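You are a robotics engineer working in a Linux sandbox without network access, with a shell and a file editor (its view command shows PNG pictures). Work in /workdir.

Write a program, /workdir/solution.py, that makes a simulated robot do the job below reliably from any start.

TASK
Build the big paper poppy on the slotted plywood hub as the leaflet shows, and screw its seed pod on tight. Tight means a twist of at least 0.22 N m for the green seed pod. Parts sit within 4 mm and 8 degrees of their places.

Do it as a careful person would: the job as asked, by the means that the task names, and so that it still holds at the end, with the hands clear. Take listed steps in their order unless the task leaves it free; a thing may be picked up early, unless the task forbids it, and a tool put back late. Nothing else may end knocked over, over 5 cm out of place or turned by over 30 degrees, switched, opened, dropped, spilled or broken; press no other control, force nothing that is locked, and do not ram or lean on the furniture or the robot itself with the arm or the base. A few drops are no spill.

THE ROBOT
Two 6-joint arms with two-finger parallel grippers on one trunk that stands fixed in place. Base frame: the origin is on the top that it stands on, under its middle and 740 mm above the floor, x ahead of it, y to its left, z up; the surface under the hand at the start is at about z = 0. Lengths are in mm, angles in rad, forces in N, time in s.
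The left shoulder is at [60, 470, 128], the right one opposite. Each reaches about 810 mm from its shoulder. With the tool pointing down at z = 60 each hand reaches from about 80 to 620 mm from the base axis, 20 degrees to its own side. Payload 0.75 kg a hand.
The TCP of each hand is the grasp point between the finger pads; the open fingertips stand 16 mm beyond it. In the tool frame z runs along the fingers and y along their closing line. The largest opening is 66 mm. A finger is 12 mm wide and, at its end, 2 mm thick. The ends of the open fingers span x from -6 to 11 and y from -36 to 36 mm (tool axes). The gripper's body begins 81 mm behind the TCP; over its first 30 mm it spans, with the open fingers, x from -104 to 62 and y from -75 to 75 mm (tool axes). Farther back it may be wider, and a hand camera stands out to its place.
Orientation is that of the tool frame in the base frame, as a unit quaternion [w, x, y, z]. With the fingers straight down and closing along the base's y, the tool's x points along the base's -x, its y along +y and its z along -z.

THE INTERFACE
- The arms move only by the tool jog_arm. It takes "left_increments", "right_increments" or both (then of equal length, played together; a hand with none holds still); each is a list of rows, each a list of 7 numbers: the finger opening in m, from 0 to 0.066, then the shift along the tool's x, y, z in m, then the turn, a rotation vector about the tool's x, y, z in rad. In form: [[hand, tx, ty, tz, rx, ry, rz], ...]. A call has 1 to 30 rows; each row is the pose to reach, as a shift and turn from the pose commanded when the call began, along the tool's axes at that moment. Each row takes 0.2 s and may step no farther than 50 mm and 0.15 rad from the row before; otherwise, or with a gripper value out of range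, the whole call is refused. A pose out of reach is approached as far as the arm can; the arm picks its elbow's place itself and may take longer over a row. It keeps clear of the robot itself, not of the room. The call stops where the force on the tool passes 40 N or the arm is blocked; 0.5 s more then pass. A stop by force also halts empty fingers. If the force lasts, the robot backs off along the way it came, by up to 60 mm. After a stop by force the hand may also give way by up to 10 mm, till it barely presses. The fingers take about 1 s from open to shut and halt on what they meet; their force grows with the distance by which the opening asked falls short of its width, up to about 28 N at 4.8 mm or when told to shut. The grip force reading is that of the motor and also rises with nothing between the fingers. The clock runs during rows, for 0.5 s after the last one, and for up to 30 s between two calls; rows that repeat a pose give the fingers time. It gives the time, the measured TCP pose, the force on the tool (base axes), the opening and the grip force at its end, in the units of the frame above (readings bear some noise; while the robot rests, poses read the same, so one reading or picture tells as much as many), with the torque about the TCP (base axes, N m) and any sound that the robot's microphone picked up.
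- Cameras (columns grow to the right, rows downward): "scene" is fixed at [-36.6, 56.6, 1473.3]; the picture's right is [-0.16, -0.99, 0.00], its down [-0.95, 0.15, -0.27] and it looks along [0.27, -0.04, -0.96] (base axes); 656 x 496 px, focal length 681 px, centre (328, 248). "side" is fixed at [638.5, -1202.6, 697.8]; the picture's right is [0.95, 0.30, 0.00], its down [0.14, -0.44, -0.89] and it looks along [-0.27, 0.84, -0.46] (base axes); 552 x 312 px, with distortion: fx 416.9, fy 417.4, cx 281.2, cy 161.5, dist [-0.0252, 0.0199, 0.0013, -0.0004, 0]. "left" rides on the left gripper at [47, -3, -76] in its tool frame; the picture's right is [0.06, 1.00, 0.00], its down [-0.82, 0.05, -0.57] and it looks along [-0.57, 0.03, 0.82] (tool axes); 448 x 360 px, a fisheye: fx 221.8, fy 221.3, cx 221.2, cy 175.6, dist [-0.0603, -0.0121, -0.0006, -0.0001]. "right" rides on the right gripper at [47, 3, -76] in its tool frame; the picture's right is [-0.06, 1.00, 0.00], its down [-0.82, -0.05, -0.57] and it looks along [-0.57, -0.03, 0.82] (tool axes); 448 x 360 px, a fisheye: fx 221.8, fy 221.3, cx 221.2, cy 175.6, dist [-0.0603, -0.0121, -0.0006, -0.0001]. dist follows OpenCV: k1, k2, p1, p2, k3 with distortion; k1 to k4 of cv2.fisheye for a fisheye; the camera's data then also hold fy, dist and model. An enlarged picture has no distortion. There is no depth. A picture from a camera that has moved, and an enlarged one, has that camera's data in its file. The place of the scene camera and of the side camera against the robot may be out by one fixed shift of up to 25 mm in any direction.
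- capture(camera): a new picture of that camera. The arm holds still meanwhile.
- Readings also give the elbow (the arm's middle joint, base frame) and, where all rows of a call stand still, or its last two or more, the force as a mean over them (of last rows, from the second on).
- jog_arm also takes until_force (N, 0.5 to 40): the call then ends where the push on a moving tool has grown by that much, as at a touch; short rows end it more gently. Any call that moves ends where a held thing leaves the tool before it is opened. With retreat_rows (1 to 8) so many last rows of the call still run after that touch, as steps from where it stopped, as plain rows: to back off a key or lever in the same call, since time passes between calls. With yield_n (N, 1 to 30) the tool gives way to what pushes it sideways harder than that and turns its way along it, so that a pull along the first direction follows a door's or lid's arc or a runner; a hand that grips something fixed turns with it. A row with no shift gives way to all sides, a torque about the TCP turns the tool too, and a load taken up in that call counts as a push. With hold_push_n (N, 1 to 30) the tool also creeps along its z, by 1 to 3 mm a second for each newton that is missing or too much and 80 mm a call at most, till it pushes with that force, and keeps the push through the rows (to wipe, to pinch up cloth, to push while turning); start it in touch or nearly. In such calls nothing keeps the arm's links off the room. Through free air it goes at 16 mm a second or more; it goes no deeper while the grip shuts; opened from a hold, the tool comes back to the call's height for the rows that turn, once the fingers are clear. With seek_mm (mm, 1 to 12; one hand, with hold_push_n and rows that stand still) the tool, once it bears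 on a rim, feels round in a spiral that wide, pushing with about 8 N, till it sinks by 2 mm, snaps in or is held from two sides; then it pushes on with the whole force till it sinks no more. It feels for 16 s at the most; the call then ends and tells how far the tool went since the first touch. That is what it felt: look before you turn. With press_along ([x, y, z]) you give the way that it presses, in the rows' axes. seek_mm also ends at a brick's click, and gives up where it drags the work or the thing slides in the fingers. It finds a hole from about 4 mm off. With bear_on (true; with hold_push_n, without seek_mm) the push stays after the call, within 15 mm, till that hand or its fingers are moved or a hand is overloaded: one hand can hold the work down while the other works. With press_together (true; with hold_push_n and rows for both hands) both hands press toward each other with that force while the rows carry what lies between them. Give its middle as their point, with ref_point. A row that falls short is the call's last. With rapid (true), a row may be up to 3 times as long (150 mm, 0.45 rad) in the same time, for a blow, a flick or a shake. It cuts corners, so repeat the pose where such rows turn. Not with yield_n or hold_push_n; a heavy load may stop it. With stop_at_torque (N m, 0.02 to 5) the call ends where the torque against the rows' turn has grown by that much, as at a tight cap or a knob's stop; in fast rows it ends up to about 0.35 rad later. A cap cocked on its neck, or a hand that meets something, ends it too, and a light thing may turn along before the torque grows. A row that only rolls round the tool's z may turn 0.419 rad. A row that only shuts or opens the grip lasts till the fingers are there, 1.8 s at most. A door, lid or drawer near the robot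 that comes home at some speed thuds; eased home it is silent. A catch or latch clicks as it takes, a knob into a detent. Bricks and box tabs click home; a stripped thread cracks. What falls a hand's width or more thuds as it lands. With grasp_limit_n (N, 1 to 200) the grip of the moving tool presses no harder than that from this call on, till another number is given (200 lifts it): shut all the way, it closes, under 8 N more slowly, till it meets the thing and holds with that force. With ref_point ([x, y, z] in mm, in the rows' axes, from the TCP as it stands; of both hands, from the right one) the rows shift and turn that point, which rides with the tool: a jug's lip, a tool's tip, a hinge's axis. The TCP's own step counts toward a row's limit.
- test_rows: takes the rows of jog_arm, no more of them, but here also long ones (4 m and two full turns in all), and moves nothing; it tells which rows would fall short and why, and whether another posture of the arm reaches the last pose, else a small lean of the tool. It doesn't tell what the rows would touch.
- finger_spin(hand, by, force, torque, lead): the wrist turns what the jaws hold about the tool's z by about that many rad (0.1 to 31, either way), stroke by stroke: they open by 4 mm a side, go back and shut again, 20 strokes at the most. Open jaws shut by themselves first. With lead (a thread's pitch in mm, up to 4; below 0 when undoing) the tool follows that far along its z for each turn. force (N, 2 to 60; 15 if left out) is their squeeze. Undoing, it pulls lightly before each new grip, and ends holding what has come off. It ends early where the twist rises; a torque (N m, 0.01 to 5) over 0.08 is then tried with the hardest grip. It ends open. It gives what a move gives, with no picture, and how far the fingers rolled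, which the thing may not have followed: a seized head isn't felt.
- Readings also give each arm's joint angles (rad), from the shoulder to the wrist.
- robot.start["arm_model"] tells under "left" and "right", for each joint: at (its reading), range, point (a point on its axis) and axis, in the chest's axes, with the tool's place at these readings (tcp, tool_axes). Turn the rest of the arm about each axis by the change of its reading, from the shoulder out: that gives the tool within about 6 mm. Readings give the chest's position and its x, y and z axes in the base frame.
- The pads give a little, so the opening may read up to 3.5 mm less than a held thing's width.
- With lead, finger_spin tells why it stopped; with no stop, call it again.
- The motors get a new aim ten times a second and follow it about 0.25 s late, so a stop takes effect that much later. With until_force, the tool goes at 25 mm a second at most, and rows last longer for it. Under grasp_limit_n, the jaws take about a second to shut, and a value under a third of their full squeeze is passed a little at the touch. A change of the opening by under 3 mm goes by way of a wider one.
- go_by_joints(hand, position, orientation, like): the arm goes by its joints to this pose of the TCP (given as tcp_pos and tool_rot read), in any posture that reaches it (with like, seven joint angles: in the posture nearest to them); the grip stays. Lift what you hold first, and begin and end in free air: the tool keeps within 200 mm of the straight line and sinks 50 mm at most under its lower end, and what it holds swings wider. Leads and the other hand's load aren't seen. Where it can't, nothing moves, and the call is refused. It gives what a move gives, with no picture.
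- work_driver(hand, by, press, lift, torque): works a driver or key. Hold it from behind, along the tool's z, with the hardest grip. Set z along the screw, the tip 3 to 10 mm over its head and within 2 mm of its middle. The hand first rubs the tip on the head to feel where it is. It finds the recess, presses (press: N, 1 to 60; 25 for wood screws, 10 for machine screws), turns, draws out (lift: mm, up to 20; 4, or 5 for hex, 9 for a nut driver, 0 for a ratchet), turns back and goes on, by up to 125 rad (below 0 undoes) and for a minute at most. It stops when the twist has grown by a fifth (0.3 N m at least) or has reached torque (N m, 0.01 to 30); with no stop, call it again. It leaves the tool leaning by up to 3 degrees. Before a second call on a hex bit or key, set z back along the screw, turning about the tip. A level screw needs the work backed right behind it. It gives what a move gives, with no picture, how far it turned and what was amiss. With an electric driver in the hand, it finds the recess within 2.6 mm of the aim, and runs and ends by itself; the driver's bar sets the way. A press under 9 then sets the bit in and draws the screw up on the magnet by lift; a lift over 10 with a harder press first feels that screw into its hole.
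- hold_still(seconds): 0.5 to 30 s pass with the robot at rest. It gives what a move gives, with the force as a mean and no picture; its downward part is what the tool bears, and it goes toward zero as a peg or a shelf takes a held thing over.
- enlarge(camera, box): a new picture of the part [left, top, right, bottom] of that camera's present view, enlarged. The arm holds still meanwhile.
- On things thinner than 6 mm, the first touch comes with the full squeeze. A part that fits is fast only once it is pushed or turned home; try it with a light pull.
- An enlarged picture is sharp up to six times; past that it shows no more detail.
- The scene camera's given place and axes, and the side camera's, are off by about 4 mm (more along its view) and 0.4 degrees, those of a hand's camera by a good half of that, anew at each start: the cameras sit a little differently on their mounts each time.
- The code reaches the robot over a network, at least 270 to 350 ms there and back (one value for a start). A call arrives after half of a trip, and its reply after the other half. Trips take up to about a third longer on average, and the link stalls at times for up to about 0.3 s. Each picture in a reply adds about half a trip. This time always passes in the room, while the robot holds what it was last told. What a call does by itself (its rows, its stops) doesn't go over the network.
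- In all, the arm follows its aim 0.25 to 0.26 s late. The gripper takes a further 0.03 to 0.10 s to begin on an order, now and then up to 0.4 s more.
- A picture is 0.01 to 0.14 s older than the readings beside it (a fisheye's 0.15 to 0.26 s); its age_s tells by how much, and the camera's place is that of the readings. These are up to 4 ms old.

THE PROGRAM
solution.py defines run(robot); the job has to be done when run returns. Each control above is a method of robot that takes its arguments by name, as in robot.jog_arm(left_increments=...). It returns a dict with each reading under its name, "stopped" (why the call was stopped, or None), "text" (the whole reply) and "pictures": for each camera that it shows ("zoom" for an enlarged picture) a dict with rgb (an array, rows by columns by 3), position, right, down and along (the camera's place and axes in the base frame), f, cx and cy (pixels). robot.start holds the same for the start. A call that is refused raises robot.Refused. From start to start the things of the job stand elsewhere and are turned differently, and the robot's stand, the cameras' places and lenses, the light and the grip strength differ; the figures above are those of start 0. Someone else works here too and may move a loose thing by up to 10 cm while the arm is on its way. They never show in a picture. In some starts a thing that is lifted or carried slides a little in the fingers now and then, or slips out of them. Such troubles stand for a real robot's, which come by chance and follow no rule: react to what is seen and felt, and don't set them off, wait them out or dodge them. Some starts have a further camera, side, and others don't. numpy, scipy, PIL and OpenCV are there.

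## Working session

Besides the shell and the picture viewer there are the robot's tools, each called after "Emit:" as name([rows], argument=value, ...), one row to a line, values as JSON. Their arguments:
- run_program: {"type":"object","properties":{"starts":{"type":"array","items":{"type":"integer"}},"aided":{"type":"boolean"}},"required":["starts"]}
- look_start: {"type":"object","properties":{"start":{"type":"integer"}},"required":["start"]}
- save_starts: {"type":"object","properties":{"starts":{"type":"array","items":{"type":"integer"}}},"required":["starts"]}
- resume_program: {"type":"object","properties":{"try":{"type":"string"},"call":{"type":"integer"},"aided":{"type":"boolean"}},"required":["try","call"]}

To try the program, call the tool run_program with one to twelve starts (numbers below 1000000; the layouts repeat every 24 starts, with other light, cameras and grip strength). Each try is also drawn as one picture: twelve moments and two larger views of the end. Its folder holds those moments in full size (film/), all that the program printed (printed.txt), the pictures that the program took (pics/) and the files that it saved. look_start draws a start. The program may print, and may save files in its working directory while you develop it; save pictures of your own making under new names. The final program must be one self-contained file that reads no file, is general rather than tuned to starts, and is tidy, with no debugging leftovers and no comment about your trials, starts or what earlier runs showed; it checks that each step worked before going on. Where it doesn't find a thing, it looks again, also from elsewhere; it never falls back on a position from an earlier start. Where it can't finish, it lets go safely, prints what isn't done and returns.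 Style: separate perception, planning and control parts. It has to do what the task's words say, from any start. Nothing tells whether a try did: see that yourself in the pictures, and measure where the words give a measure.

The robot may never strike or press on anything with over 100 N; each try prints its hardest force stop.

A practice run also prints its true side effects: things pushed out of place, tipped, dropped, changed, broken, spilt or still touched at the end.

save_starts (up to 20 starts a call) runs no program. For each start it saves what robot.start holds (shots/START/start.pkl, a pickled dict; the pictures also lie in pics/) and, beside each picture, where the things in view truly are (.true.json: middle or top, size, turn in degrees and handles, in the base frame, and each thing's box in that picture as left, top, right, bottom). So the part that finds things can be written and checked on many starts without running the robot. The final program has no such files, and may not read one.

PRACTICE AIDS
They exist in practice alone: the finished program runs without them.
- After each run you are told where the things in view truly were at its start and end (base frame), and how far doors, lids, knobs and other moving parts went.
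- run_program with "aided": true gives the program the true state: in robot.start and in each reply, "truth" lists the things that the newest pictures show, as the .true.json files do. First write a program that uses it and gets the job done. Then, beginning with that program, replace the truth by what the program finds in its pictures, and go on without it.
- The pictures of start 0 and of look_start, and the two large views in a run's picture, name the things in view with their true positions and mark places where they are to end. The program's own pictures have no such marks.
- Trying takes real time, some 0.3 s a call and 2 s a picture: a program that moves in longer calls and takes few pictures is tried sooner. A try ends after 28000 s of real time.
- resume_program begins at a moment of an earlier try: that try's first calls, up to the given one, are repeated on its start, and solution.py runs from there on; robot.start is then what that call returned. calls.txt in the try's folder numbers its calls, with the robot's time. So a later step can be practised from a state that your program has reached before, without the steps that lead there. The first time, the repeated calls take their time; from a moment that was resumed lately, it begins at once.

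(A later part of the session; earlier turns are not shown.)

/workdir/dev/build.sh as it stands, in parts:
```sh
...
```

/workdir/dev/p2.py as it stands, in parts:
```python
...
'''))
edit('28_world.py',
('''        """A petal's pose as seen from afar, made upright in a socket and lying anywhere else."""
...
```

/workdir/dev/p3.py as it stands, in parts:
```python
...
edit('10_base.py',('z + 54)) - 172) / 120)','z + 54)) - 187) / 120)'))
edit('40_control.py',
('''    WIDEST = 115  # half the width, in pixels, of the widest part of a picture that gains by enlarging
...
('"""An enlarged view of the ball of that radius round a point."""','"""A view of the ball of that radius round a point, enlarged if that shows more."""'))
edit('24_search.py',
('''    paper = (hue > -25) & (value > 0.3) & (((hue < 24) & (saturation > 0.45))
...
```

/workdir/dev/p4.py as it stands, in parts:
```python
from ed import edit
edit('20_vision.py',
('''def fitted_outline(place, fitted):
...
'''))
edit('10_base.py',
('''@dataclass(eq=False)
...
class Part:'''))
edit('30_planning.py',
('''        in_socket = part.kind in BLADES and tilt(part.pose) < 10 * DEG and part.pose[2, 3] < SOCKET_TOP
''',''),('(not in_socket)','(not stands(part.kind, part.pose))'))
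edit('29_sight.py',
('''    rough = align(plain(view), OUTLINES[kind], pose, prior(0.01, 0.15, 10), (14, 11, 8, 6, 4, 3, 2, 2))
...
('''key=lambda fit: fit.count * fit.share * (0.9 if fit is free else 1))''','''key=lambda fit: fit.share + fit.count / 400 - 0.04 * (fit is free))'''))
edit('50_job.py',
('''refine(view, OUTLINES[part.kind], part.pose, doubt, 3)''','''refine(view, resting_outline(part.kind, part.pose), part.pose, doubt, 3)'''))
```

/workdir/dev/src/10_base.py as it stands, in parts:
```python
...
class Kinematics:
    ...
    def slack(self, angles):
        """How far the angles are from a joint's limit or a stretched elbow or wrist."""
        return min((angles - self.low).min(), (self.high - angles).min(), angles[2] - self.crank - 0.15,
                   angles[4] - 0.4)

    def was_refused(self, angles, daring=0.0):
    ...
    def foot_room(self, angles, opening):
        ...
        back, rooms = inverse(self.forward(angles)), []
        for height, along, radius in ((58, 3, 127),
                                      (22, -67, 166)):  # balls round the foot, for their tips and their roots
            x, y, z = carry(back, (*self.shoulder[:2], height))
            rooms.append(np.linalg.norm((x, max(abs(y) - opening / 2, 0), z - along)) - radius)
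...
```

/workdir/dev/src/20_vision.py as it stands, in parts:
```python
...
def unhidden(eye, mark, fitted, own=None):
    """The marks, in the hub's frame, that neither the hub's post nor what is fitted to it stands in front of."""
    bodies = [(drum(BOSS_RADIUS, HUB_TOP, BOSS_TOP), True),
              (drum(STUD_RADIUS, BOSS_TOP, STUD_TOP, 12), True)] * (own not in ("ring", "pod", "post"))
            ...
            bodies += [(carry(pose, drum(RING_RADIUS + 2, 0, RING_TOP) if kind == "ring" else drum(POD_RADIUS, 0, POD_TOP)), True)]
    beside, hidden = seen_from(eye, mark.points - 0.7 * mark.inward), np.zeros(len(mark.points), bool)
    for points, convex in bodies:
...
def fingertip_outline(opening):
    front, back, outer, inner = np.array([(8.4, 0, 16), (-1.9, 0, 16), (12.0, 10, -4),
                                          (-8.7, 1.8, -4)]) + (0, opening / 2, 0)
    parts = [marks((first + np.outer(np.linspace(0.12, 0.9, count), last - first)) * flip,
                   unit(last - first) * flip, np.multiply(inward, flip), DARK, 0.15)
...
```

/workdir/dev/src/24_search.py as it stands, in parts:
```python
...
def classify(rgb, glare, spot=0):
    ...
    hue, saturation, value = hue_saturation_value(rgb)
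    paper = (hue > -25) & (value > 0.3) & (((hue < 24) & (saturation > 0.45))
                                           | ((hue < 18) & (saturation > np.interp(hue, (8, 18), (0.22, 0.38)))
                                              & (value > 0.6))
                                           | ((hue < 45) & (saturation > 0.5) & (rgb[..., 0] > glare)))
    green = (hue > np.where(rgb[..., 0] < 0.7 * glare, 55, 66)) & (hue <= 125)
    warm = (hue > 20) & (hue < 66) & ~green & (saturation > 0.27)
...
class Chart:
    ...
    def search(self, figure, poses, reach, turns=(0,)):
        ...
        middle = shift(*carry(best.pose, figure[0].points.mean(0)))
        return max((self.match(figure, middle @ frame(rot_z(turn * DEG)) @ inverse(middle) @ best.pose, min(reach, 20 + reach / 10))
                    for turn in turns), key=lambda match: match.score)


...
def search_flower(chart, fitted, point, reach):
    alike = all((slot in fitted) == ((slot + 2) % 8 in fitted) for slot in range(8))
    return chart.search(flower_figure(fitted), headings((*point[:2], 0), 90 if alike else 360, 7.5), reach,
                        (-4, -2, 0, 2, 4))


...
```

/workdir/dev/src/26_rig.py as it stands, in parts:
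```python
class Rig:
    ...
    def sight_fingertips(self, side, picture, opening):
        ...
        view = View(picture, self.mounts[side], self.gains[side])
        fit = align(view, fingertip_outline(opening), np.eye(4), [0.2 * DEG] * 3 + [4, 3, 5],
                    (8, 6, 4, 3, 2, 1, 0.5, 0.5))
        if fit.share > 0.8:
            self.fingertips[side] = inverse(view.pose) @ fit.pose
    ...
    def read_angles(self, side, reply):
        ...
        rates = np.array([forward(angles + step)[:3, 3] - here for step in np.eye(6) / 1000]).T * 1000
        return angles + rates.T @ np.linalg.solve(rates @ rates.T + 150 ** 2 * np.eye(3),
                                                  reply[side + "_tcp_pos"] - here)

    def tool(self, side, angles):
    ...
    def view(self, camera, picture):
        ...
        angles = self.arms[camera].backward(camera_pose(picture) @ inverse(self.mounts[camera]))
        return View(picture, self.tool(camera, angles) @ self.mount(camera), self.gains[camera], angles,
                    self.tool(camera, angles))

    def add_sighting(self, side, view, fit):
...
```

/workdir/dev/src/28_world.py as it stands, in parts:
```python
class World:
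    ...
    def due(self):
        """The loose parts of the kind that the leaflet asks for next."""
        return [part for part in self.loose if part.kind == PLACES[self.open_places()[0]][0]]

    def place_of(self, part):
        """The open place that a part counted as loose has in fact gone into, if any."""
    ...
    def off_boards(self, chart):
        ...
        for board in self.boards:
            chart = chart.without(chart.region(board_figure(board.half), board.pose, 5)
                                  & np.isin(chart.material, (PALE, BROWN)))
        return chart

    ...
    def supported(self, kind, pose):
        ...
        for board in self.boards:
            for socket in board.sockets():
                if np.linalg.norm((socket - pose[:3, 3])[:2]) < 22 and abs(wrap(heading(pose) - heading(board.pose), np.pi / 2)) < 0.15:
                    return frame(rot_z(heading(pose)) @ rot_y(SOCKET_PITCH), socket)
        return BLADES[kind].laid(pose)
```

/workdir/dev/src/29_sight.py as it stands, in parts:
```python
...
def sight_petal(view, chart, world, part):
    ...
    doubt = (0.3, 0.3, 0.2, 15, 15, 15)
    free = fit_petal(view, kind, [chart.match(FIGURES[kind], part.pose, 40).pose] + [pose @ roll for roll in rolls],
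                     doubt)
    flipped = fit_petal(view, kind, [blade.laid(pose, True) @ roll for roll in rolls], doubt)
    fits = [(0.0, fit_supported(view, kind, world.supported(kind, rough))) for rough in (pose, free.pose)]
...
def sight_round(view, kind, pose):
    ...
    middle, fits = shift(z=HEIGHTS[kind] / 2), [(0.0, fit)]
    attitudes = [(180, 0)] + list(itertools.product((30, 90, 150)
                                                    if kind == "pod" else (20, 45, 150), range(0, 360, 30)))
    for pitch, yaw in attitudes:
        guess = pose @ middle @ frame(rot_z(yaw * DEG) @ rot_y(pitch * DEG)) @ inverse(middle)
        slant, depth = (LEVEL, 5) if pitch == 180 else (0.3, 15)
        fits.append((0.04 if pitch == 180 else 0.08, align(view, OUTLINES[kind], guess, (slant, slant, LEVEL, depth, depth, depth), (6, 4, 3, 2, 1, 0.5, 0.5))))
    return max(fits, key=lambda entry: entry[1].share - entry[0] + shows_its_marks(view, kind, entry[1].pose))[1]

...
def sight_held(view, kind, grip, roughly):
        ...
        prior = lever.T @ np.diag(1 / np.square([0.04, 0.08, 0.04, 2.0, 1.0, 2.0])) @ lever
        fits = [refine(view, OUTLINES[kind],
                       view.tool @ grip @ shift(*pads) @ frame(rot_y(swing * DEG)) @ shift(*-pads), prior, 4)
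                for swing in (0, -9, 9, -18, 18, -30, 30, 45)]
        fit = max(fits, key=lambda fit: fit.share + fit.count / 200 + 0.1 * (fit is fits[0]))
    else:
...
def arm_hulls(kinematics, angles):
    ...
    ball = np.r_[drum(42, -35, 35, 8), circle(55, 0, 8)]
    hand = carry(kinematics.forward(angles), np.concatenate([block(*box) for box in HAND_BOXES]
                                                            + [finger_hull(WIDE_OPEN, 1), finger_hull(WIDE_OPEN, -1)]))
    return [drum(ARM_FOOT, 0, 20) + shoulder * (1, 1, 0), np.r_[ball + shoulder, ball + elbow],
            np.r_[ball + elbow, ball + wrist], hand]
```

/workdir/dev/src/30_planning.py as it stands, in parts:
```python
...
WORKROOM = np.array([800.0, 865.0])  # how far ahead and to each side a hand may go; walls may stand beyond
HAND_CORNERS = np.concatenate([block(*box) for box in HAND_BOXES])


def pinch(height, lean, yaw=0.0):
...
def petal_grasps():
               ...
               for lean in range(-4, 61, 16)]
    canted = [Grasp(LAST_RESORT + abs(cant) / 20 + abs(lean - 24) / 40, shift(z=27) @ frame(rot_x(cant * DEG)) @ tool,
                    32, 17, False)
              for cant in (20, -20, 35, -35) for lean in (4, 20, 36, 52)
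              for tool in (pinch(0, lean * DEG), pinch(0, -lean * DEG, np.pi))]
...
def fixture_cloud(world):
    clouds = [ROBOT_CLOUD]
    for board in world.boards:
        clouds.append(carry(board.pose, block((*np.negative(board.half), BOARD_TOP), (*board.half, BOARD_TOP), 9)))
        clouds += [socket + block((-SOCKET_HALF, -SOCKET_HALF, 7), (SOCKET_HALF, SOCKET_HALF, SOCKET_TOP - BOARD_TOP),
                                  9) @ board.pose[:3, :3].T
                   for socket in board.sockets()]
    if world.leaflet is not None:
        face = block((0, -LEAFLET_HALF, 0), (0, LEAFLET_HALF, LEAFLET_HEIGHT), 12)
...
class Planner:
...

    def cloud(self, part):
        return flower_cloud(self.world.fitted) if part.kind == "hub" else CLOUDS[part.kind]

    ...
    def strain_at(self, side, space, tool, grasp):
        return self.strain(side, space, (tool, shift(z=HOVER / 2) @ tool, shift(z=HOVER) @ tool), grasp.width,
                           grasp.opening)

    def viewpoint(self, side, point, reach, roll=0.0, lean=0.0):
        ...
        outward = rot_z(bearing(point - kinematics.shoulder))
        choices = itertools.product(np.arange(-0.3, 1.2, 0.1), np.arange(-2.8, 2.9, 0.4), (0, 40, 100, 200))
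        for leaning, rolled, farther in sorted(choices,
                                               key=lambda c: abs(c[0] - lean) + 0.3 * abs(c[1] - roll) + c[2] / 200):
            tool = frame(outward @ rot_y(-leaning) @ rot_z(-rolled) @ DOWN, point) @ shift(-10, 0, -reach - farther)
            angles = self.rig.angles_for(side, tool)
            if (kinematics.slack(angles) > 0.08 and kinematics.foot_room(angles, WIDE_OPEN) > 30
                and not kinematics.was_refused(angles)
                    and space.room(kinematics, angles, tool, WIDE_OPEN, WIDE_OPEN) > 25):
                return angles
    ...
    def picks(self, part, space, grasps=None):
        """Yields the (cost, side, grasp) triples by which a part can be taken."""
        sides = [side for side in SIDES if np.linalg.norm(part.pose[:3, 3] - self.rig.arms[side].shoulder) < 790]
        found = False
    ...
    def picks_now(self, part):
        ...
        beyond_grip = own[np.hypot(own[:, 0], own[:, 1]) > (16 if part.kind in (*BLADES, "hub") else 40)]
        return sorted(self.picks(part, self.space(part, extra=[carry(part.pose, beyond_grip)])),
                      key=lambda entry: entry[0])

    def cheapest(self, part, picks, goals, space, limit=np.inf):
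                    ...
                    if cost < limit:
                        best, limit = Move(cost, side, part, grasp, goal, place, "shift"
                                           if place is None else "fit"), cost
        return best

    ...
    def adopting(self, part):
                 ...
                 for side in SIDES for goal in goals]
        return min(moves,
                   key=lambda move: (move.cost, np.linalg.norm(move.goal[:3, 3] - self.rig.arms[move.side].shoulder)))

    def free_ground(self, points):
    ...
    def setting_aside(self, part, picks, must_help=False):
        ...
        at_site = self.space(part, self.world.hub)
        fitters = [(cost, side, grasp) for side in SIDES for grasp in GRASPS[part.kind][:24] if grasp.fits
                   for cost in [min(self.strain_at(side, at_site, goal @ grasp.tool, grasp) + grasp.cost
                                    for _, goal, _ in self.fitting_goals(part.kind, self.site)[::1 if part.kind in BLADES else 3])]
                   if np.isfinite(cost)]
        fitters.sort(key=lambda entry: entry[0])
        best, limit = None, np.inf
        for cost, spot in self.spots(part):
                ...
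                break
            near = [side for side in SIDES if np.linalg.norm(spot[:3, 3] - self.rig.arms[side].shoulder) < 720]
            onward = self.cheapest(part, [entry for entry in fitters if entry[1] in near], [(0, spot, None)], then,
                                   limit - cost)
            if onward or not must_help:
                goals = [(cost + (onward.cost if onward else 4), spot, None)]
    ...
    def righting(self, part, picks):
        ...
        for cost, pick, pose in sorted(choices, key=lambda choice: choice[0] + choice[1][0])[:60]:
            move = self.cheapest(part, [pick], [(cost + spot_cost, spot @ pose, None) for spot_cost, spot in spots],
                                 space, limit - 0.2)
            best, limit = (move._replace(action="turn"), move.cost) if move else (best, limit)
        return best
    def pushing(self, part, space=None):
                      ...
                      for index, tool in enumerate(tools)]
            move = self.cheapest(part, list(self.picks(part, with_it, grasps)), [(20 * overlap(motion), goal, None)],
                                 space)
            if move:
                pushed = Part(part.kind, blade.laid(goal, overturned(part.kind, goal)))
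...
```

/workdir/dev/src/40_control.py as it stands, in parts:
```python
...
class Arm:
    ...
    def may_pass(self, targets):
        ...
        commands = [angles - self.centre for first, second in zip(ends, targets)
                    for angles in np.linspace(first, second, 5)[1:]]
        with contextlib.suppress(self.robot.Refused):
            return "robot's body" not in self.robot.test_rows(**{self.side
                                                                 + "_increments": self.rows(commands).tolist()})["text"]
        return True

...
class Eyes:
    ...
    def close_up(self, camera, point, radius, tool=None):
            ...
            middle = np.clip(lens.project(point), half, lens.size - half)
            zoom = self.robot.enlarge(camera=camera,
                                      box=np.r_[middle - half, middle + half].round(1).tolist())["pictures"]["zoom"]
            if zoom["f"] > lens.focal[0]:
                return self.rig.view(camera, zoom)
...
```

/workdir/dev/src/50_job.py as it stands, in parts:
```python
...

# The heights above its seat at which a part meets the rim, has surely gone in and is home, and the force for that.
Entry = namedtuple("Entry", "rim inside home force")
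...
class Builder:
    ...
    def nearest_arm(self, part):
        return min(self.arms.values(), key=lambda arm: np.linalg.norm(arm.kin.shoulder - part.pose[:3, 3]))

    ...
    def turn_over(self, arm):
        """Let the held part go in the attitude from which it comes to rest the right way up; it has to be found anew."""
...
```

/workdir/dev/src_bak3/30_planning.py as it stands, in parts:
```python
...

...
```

```bash
cd /workdir/dev; cat > /tmp/e.py <<'E'
from ed import edit
import re
edit('10_base.py',
('''        return min((angles - self.low).min(), (self.high - angles).min(), angles[2] - self.crank - 0.15,
                   angles[4] - 0.4)
''','''        to_limit = min((angles - self.low).min(), (self.high - angles).min())
        return min(to_limit, angles[2] - self.crank - 0.15, angles[4] - 0.4)
'''),
('''        for height, along, radius in ((58, 3, 127),
                                      (22, -67, 166)):  # balls round the foot, for their tips and their roots
''','''        for height, along, radius in ((58, 3, 127), (22, -67, 166)):  # keep-out balls for their tips and roots
'''))
s=open('src/20_vision.py').read()
a=s.index('    bodies = [(drum(BOSS_RADIUS, HUB_TOP, BOSS_TOP), True),');b=s.index('    beside, hidden = seen_from(eye, mark.points - 0.7')
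s=s[:a]+'''    central = own in ("ring", "pod", "post")
    post = [(drum(BOSS_RADIUS, HUB_TOP, BOSS_TOP), True), (drum(STUD_RADIUS, BOSS_TOP, STUD_TOP, 12), True)]
    bodies = [] if central else post
    for place in set(fitted) - {own}:
        kind, pose = RESTING[place]
        if kind in BLADES and not central:
            bodies.append((carry(pose, PEG_CORNERS.clip((-9, -9, HUB_TOP - SLOT_FLOOR), 99)), True))
            if kind == "small" or own not in SLOTS_FOR["small"]:
                bodies.append((carry(pose, BLADES[kind].border * (1, 1.08, 1)), False))
        elif kind not in BLADES and own != "pod" and (kind, own) != ("ring", "post"):
            radius, top = (RING_RADIUS + 2, RING_TOP) if kind == "ring" else (POD_RADIUS, POD_TOP)
            bodies.append((carry(pose, drum(radius, 0, top)), True))
'''+s[b:]
open('src/20_vision.py','w').write(s)
edit('20_vision.py',
('''    front, back, outer, inner = np.array([(8.4, 0, 16), (-1.9, 0, 16), (12.0, 10, -4),
                                          (-8.7, 1.8, -4)]) + (0, opening / 2, 0)
''','''    corners = np.array([(8.4, 0, 16), (-1.9, 0, 16), (12.0, 10, -4), (-8.7, 1.8, -4)])
    front, back, outer, inner = corners + (0, opening / 2, 0)
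'''))
edit('24_search.py',
('''    paper = (hue > -25) & (value > 0.3) & (((hue < 24) & (saturation > 0.45))
                                           | ((hue < 18) & (saturation > np.interp(hue, (8, 18), (0.22, 0.38)))
                                              & (value > 0.6))
                                           | ((hue < 45) & (saturation > 0.5) & (rgb[..., 0] > glare)))
''','''    vivid = (hue < 24) & (saturation > 0.45)
    faded = (hue < 18) & (saturation > np.interp(hue, (8, 18), (0.22, 0.38))) & (value > 0.6)
    glaring = (hue < 45) & (saturation > 0.5) & (rgb[..., 0] > glare)
    paper = (hue > -25) & (value > 0.3) & (vivid | faded | glaring)
'''),
('''        return max((self.match(figure, middle @ frame(rot_z(turn * DEG)) @ inverse(middle) @ best.pose, min(reach, 20 + reach / 10))
                    for turn in turns), key=lambda match: match.score)
''','''        turned = [middle @ frame(rot_z(turn * DEG)) @ inverse(middle) @ best.pose for turn in turns]
        return max((self.match(figure, pose, min(reach, 20 + reach / 10)) for pose in turned),
                   key=lambda match: match.score)
'''),
('''    return chart.search(flower_figure(fitted), headings((*point[:2], 0), 90 if alike else 360, 7.5), reach,
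                        (-4, -2, 0, 2, 4))
''','''    poses = headings((*point[:2], 0), 90 if alike else 360, 7.5)
    return chart.search(flower_figure(fitted), poses, reach, (-4, -2, 0, 2, 4))
'''))
edit('26_rig.py',
('''        fit = align(view, fingertip_outline(opening), np.eye(4), [0.2 * DEG] * 3 + [4, 3, 5],
                    (8, 6, 4, 3, 2, 1, 0.5, 0.5))
''','''        doubt = [0.2 * DEG] * 3 + [4, 3, 5]
        fit = align(view, fingertip_outline(opening), np.eye(4), doubt, (8, 6, 4, 3, 2, 1, 0.5, 0.5))
'''),
('''        return angles + rates.T @ np.linalg.solve(rates @ rates.T + 150 ** 2 * np.eye(3),
                                                  reply[side + "_tcp_pos"] - here)
''','''        miss = reply[side + "_tcp_pos"] - here
        return angles + rates.T @ np.linalg.solve(rates @ rates.T + 150 ** 2 * np.eye(3), miss)
'''),
('''        return View(picture, self.tool(camera, angles) @ self.mount(camera), self.gains[camera], angles,
                    self.tool(camera, angles))
''','''        tool = self.tool(camera, angles)
        return View(picture, tool @ self.mount(camera), self.gains[camera], angles, tool)
'''))
edit('28_world.py',
('''            chart = chart.without(chart.region(board_figure(board.half), board.pose, 5)
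                                  & np.isin(chart.material, (PALE, BROWN)))
''','''            region = chart.region(board_figure(board.half), board.pose, 5)
            chart = chart.without(region & np.isin(chart.material, (PALE, BROWN)))
'''),
('''            for socket in board.sockets():
                if np.linalg.norm((socket - pose[:3, 3])[:2]) < 22 and abs(wrap(heading(pose) - heading(board.pose), np.pi / 2)) < 0.15:
''','''            square = abs(wrap(heading(pose) - heading(board.pose), np.pi / 2)) < 0.15
            for socket in board.sockets():
                if square and np.linalg.norm((socket - pose[:3, 3])[:2]) < 22:
'''))
edit('29_sight.py',
('''    free = fit_petal(view, kind, [chart.match(FIGURES[kind], part.pose, 40).pose] + [pose @ roll for roll in rolls],
                     doubt)
''','''    guesses = [chart.match(FIGURES[kind], part.pose, 40).pose] + [pose @ roll for roll in rolls]
    free = fit_petal(view, kind, guesses, doubt)
'''),
('''    attitudes = [(180, 0)] + list(itertools.product((30, 90, 150)
                                                    if kind == "pod" else (20, 45, 150), range(0, 360, 30)))
    for pitch, yaw in attitudes:
''','''    pitches = (30, 90, 150) if kind == "pod" else (20, 45, 150)
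    for pitch, yaw in [(180, 0), *itertools.product(pitches, range(0, 360, 30))]:
'''),
('''        slant, depth = (LEVEL, 5) if pitch == 180 else (0.3, 15)
        fits.append((0.04 if pitch == 180 else 0.08, align(view, OUTLINES[kind], guess, (slant, slant, LEVEL, depth, depth, depth), (6, 4, 3, 2, 1, 0.5, 0.5))))
''','''        handicap, slant, depth = (0.04, LEVEL, 5) if pitch == 180 else (0.08, 0.3, 15)
        doubt = (slant, slant, LEVEL, depth, depth, depth)
        fits.append((handicap, align(view, OUTLINES[kind], guess, doubt, (6, 4, 3, 2, 1, 0.5, 0.5))))
'''),
('''        fits = [refine(view, OUTLINES[kind],
                       view.tool @ grip @ shift(*pads) @ frame(rot_y(swing * DEG)) @ shift(*-pads), prior, 4)
                for swing in (0, -9, 9, -18, 18, -30, 30, 45)]
''','''        swings = [shift(*pads) @ frame(rot_y(angle * DEG)) @ shift(*-pads) for angle in (0, -9, 9, -18, 18, -30, 30, 45)]
        fits = [refine(view, OUTLINES[kind], view.tool @ grip @ swing, prior, 4) for swing in swings]
'''),
('''    hand = carry(kinematics.forward(angles), np.concatenate([block(*box) for box in HAND_BOXES]
                                                            + [finger_hull(WIDE_OPEN, 1), finger_hull(WIDE_OPEN, -1)]))
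''','''    hand = carry(kinematics.forward(angles), np.r_[HAND_CORNERS, finger_hull(WIDE_OPEN, 1), finger_hull(WIDE_OPEN, -1)])
'''))
edit('10_base.py',('''                      float)
''','''                      float)
HAND_CORNERS = np.concatenate([block(*box) for box in HAND_BOXES])
'''))
edit('30_planning.py',
('''HAND_CORNERS = np.concatenate([block(*box) for box in HAND_BOXES])
''',''),
('''    canted = [Grasp(LAST_RESORT + abs(cant) / 20 + abs(lean - 24) / 40, shift(z=27) @ frame(rot_x(cant * DEG)) @ tool,
                    32, 17, False)
''','''    canted = [Grasp(LAST_RESORT + abs(cant) / 20 + abs(lean - 24) / 40,
                    shift(z=27) @ frame(rot_x(cant * DEG)) @ tool, 32, 17, False)
'''),
('''    for board in world.boards:
''','''    stub = block((-SOCKET_HALF, -SOCKET_HALF, 7), (SOCKET_HALF, SOCKET_HALF, SOCKET_TOP - BOARD_TOP), 9)
    for board in world.boards:
'''),
('''        clouds += [socket + block((-SOCKET_HALF, -SOCKET_HALF, 7), (SOCKET_HALF, SOCKET_HALF, SOCKET_TOP - BOARD_TOP),
                                  9) @ board.pose[:3, :3].T
                   for socket in board.sockets()]
''','''        clouds += [socket + stub @ board.pose[:3, :3].T for socket in board.sockets()]
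'''),
('''        return self.strain(side, space, (tool, shift(z=HOVER / 2) @ tool, shift(z=HOVER) @ tool), grasp.width,
                           grasp.opening)
''','''        tools = (tool, shift(z=HOVER / 2) @ tool, shift(z=HOVER) @ tool)
        return self.strain(side, space, tools, grasp.width, grasp.opening)
'''),
('''        choices = itertools.product(np.arange(-0.3, 1.2, 0.1), np.arange(-2.8, 2.9, 0.4), (0, 40, 100, 200))
        for leaning, rolled, farther in sorted(choices,
                                               key=lambda c: abs(c[0] - lean) + 0.3 * abs(c[1] - roll) + c[2] / 200):
''','''        choices = sorted(itertools.product(np.arange(-0.3, 1.2, 0.1), np.arange(-2.8, 2.9, 0.4), (0, 40, 100, 200)),
                         key=lambda choice: abs(choice[0] - lean) + 0.3 * abs(choice[1] - roll) + choice[2] / 200)
        for leaning, rolled, farther in choices:
'''),
('''                and not kinematics.was_refused(angles)
''','''                    and not kinematics.was_refused(angles)
'''),
('''                for angles in np.linspace(first, second,
                                          int((np.abs(second - first) * (30, 30, 25, 12, 12, 8)).max()) + 2):
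''','''                count = int((np.abs(second - first) * (30, 30, 25, 12, 12, 8)).max()) + 2
                for angles in np.linspace(first, second, count):
'''),
('''        return [part
                for part in self.touching_flower() if carry(part.pose, CLOUDS[part.kind])[:, 2].min() > SOCKET_TOP - 10]
''','''        return [part for part in self.touching_flower()
                if carry(part.pose, CLOUDS[part.kind])[:, 2].min() > SOCKET_TOP - 10]
'''),
('''        return sorted(self.picks(part, self.space(part, extra=[carry(part.pose, beyond_grip)])),
                      key=lambda entry: entry[0])
''','''        space = self.space(part, extra=[carry(part.pose, beyond_grip)])
        return sorted(self.picks(part, space), key=lambda entry: entry[0])
'''),
('''                        best, limit = Move(cost, side, part, grasp, goal, place, "shift"
                                           if place is None else "fit"), cost
''','''                        action = "shift" if place is None else "fit"
                        best, limit = Move(cost, side, part, grasp, goal, place, action), cost
'''),
('''        return min(moves,
                   key=lambda move: (move.cost, np.linalg.norm(move.goal[:3, 3] - self.rig.arms[move.side].shoulder)))
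''','''        return min(moves, key=lambda move: (move.cost, self.span(move.side, move.goal)))
'''),
('''    def cloud(self, part):
''','''    def span(self, side, pose):
        """How far a pose is from an arm's shoulder."""
        return np.linalg.norm(pose[:3, 3] - self.rig.arms[side].shoulder)

    def cloud(self, part):
'''),
("np.linalg.norm(part.pose[:3, 3] - self.rig.arms[side].shoulder) < 790","self.span(side, part.pose) < 790"),
("np.linalg.norm(spot[:3, 3] - self.rig.arms[side].shoulder) < 720","self.span(side, spot) < 720"),
('''        fitters = [(cost, side, grasp) for side in SIDES for grasp in GRASPS[part.kind][:24] if grasp.fits
                   for cost in [min(self.strain_at(side, at_site, goal @ grasp.tool, grasp) + grasp.cost
                                    for _, goal, _ in self.fitting_goals(part.kind, self.site)[::1 if part.kind in BLADES else 3])]
                   if np.isfinite(cost)]
        fitters.sort(key=lambda entry: entry[0])
''','''        seats = [goal for _, goal, _ in self.fitting_goals(part.kind, self.site)[::1 if part.kind in BLADES else 3]]
        fitters = [(grasp.cost + min(self.strain_at(side, at_site, seat @ grasp.tool, grasp) for seat in seats), side, grasp)
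                   for side in SIDES for grasp in GRASPS[part.kind][:24] if grasp.fits]
        fitters = sorted((entry for entry in fitters if np.isfinite(entry[0])), key=lambda entry: entry[0])
'''),
('''            onward = self.cheapest(part, [entry for entry in fitters if entry[1] in near], [(0, spot, None)], then,
                                   limit - cost)
''','''            near_fitters = [entry for entry in fitters if entry[1] in near]
            onward = self.cheapest(part, near_fitters, [(0, spot, None)], then, limit - cost)
'''),
('''            move = self.cheapest(part, [pick], [(cost + spot_cost, spot @ pose, None) for spot_cost, spot in spots],
                                 space, limit - 0.2)
''','''            goals = [(cost + spot_cost, spot @ pose, None) for spot_cost, spot in spots]
            move = self.cheapest(part, [pick], goals, space, limit - 0.2)
'''),
('''            move = self.cheapest(part, list(self.picks(part, with_it, grasps)), [(20 * overlap(motion), goal, None)],
                                 space)
''','''            picks = list(self.picks(part, with_it, grasps))
            move = self.cheapest(part, picks, [(20 * overlap(motion), goal, None)], space)
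'''))
edit('40_control.py',
('''            return "robot's body" not in self.robot.test_rows(**{self.side
                                                                 + "_increments": self.rows(commands).tolist()})["text"]
''','''            reply = self.robot.test_rows(**{self.side + "_increments": self.rows(commands).tolist()})
            return "robot's body" not in reply["text"]
'''),
('''            zoom = self.robot.enlarge(camera=camera,
                                      box=np.r_[middle - half, middle + half].round(1).tolist())["pictures"]["zoom"]
''','''            box = np.r_[middle - half, middle + half].round(1).tolist()
            zoom = self.robot.enlarge(camera=camera, box=box)["pictures"]["zoom"]
'''))
edit('50_job.py',
('''"""Let the held part go in the attitude from which it comes to rest the right way up; it has to be found anew."""''',
 '''"""Let the held part go so that it comes to rest the right way up; it then has to be found anew."""'''),
('''        above, there, nearer = (self.rig.angles_for(arm.side, shift(*way) @ tool)
                                for way in (HOVER * UP, 0 * UP,
                                            -margin * unit(arm.kin.outward(tool[:3, 3]) + 0.6 * UP)))
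''','''        ways = (HOVER * UP, 0 * UP, -margin * unit(arm.kin.outward(tool[:3, 3]) + 0.6 * UP))
        above, there, nearer = (self.rig.angles_for(arm.side, shift(*way) @ tool) for way in ways)
'''),
('''                self.inspect(self.arms[move.side], move.part,
                             self.rig.angles_for(move.side, move.part.pose @ move.grasp.tool)[5])
''','''                roll = self.rig.angles_for(move.side, move.part.pose @ move.grasp.tool)[5]
                self.inspect(self.arms[move.side], move.part, roll)
'''),
("key=lambda arm: np.linalg.norm(arm.kin.shoulder - part.pose[:3, 3]))","key=lambda arm: self.planner.span(arm.side, part.pose))"))
E
PYTHONPATH=.:$PYTHONPATH python3 /tmp/e.py && python3 wrap.py; awk 'length>120{print FILENAME": "FNR": "$0}' src/*.py; grep -n "fitters = \[" -A3 src/30_planning.py; grep -n "swings = " -A2 src/29_sight.py; cat study.py | head -40
```

```text
392:        fitters = [(grasp.cost + min(self.strain_at(side, at_site, seat @ grasp.tool, grasp) for seat in seats), side,
393-                    grasp)
394-                   for side in SIDES for grasp in GRASPS[part.kind][:24] if grasp.fits]
395-        fitters = sorted((entry for entry in fitters if np.isfinite(entry[0])), key=lambda entry: entry[0])
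--
401:            near_fitters = [entry for entry in fitters if entry[1] in near]
402-            onward = self.cheapest(part, near_fitters, [(0, spot, None)], then, limit - cost)
403-            if onward or not must_help:
404-                goals = [(cost + (onward.cost if onward else 4), spot, None)]
109:        swings = [shift(*pads) @ frame(rot_y(angle * DEG)) @ shift(*-pads)
110-                  for angle in (0, -9, 9, -18, 18, -30, 30, 45)]
111-        fits = [refine(view, OUTLINES[kind], view.tool @ grip @ swing, prior, 4) for swing in swings]
exec(open('/workdir/dev/lib.py').read())
import sys
T=pickle.load(open('truth.pkl','rb'))
st=pickle.load(open('/workdir/shots/0/start.pkl','rb'));rig=Rig(st)
def world_of(n):
    w=World()
    for t in T[n]:
        nm=t['name'];p=truth_pose(t)
        if 'hub' in nm: w.hub=Part('hub',p)
        elif 'board' in nm: w.boards.append(Board(p,(t['size'][0]/2,t['size'][1]/2)))
        elif 'petal' in nm: w.loose.append(Part(nm.split()[0],p))
        elif nm=='leaflet': w.leaflet=p@frame(rot_z(np.pi/2))@shift(-82,0,0)
        elif 'ring' in nm or 'pod' in nm: w.loose.append(Part(nm.split()[-1],shift(*p[:3,3])))
    g=np.zeros((800,450),bool);g[60:740,30:420]=True;g[:160,300:]=False;w.ground=g;w.table=w.LOW+w.PITCH*cv2.convexHull(cv2.findNonZero(w.ground.astype(np.uint8)))[:,0]
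    if w.leaflet is None: w.leaflet=shift(530,0,0)
    return w
def picture(w,pl):
    im=np.full((330,560,3),255,'u1')
    def dots(pts,col):
        for x,y,z in pts:
            u,v=int(280-y/2.5),int(290-x/2.5)
            if 0<=u<559 and 0<=v<329: im[v:v+2,u:u+2]=col
    dots(fixture_cloud(w),(190,190,190))
    for p in w.loose+[w.hub]: dots(carry(p.pose,pl.cloud(p)),dict(large=(200,0,0),small=(255,150,0),ring=(0,0,0),pod=(0,180,0),hub=(120,80,0))[p.kind])
    if pl.site is not None: dots(carry(pl.site,flower_cloud(range(8))[::3]),(0,100,255))
    return im
if __name__=='__main__':
  for n in map(int,sys.argv[1:]):
    rs=np.random.RandomState(n);w=world_of(n%24);pl=Planner(rig,w);log=[];tm=[];h0=w.hub.pose[:2,3].copy()
    for k in range(30):
        if not w.open_places(): break
        if n>=24 and k==(n//24*3+n)%9:
            for _ in range(200):
                p=rs.choice(w.loose+[w.hub]);q=shift(*rs.uniform(-75,75,2))@p.pose
                if p.kind in BLADES: q=shift(*q[:2,3])@BLADES[p.kind].lying(heading(q)+rs.uniform(-.5,.5))
                c=carry(q,pl.cloud(p))
                if plan_gap(c,pl.space(p).points)>8 and min(np.linalg.norm(q[:2,3]-a.shoulder[:2]) for a in rig.arms.values())<600 and c[:,0].min()>-40: p.pose=q;log.append('['+p.kind+']');break
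        t0=time.time();m=pl.next_move();tm.append(time.time()-t0)
        if k==0: Image.fromarray(picture(w,pl)).save(f'/tmp/pl{n}.png')
        if m is None: log.append('STUCK');Image.fromarray(picture(w,pl)).save(f'/tmp/stuck{n}.png');break
```

```bash
cd /workdir/dev; cat > /tmp/e.py <<'E'
from ed import edit
edit('30_planning.py',
('''        fitters = [(grasp.cost + min(self.strain_at(side, at_site, seat @ grasp.tool, grasp) for seat in seats), side,
                    grasp)
                   for side in SIDES for grasp in GRASPS[part.kind][:24] if grasp.fits]
''','''        fitters = [(grasp.cost + min(self.strain_at(side, at_site, seat @ grasp.tool, grasp) for seat in seats),
                    side, grasp) for side in SIDES for grasp in GRASPS[part.kind][:24] if grasp.fits]
'''))
edit('50_job.py',
('''            except Setback as setback:
''','''            except (Setback, self.robot.Refused, *DEGENERATE) as setback:
'''),
('''# The heights above its seat''','''DEGENERATE = (ValueError, IndexError, cv2.error)  # what a picture with nothing to go on may raise in a fit

# The heights above its seat'''))
E
PYTHONPATH=.:$PYTHONPATH python3 /tmp/e.py; cat >> hooks.py <<'E'
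_step=Builder.step
def step(self):
    try: _step(self)
    except (Setback,RuntimeError): raise
    except Exception: log('TRACE',traceback.format_exc()[-900:]);_print(traceback.format_exc()[-500:]);raise
Builder.step=step
E
sed -n '/^NAMES/,/^class Builder/p' src/50_job.py; (python3 study.py 0 3 7 > /tmp/s1.txt 2>&1 &) ; python3 t_flip.py 2>&1 | cut -c1-100; python3 t_loose.py 0 '037_start1[56]' 2>&1 | tail -5 | cut -c1-200; sleep 45; cut -c1-220 /tmp/s1.txt
```

```text
NAMES = {"large": "large petal", "small": "small petal", "ring": "stamen ring", "pod": "seed pod", "hub": "hub"}

DEGENERATE = (ValueError, IndexError, cv2.error)  # what a picture with nothing to go on may raise in a fit

# The heights above its seat at which a part meets the rim, has surely gone in and is home, and the force for that.
Entry = namedtuple("Entry", "rim inside home force")
ENTRIES = {"large": Entry(16.0, 12.5, 2.0, 10), "small": Entry(16.0, 12.5, 2.0, 10),
           "ring": Entry(22.0, 18.5, 2.0, 4), "pod": Entry(10.0, 9.0, 9.0, 4)}


class Builder:
ring 0 0.88/133 [151.2 -1.4 11.3 | yaw 120.1 tilt 176.0] 0.5s
ring 1 0.89/135 [150.9 -2.0 7.9 | yaw -180.0 tilt 180.0] 0.5s
ring 2 0.95/145 [152.0 -1.8 9.6 | yaw 180.0 tilt 180.0] 0.5s
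ring 3 0.73/111 [151.1 -1.0 11.9 | yaw -180.0 tilt 180.0] 0.5s
pod 0 0.94/88 [243.0 -16.4 17.2 | yaw 108.4 tilt 90.2] 0.7s
pod 1 0.99/93 [242.2 -15.5 13.1 | yaw 104.9 tilt 92.6] 0.7s
pod 2 1.00/94 [243.3 -17.0 16.1 | yaw -74.6 tilt 88.3] 0.6s
pod 3 0.78/70 [243.3 -15.4 16.5 | yaw -136.4 tilt 89.8] 0.7s
small 0 0.88/103 [58.7 185.5 29.2 | yaw -61.1 tilt 139.3] 0.7s
small 1 0.92/109 [59.0 185.0 30.8 | yaw -62.2 tilt 140.6] 0.7s
small 2 0.90/106 [58.9 185.3 29.0 | yaw -60.2 tilt 139.6] 0.7s
small 3 0.82/99 [59.0 186.5 29.4 | yaw -60.7 tilt 141.2] 0.8s
large 0 0.94/111 [196.3 -103.9 32.7 | yaw -100.1 tilt 162.8] 0.7s
large 1 0.93/112 [196.4 -103.9 32.6 | yaw -100.1 tilt 163.4] 0.7s
large 2 0.91/109 [196.0 -104.4 33.9 | yaw -100.3 tilt 164.1] 0.7s
large 3 1.00/112 [195.5 -104.5 34.4 | yaw -101.0 tilt 164.2] 0.7s
136 small 0.99/115 [530.1 -244.7 31.8 | yaw -152.4 tilt 140.3]
140 small 1.00/117 [529.9 -244.7 30.8 | yaw -152.7 tilt 139.9]
145 small 0.96/102 [528.5 -244.2 29.9 | yaw -151.8 tilt 140.1]
149 small 0.99/114 [529.7 -244.9 30.7 | yaw -153.1 tilt 140.0]
154 small 0.92/93 [528.9 -244.7 30.3 | yaw -151.9 tilt 140.2]
158 small 0.99/115 [529.9 -244.7 31.1 | yaw -152.5 tilt 140.4]
037_start15/loose036 large sh 0.85/96 (23.8 -13.2 2.1 deg, 8.68 16.67 -8.12 mm) T tilt 27 
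037_start16/loose019 large sh 0.96/116 (20.1 -13.0 2.9 deg, -0.62 8.14 -14.08 mm) T tilt 23 
037_start16/loose041 large sh 0.99/121 (0.2 -0.7 0.2 deg, 5.94 -10.21 2.24 mm) T tilt 22 
16 views
0 13 t2/11 l:r>(96,88)0.4 r:s>(136,-162)0.4 r:h>(329,-9)0.1 L6 L0 L2 L4 R5 R1 R7(2.6) R3 Lr Rp
3 13 t1/9 r:p>(386,-226)0.1 l:r>(77,108)0.2 r:h>(234,-66)0.1 R2 L6(1.3) L0(1.1) L4 R5 R1 R3(1.6) R7 Lr Rp
7 12 t5/9 l:r>(193,285)0.2 l:h>(272,47)0.1 L2 L4 L0 L6(1.4) R3(1.4) R7 R5 R1(1.1) Lr Rp
```

```bash
cd /workdir/dev; grep -n "^RESUME" hooks.py; ./build.sh dbg.py hooks.py
```

```text
132:RESUME=None
2891 ../solution.py
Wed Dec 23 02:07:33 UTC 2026
```

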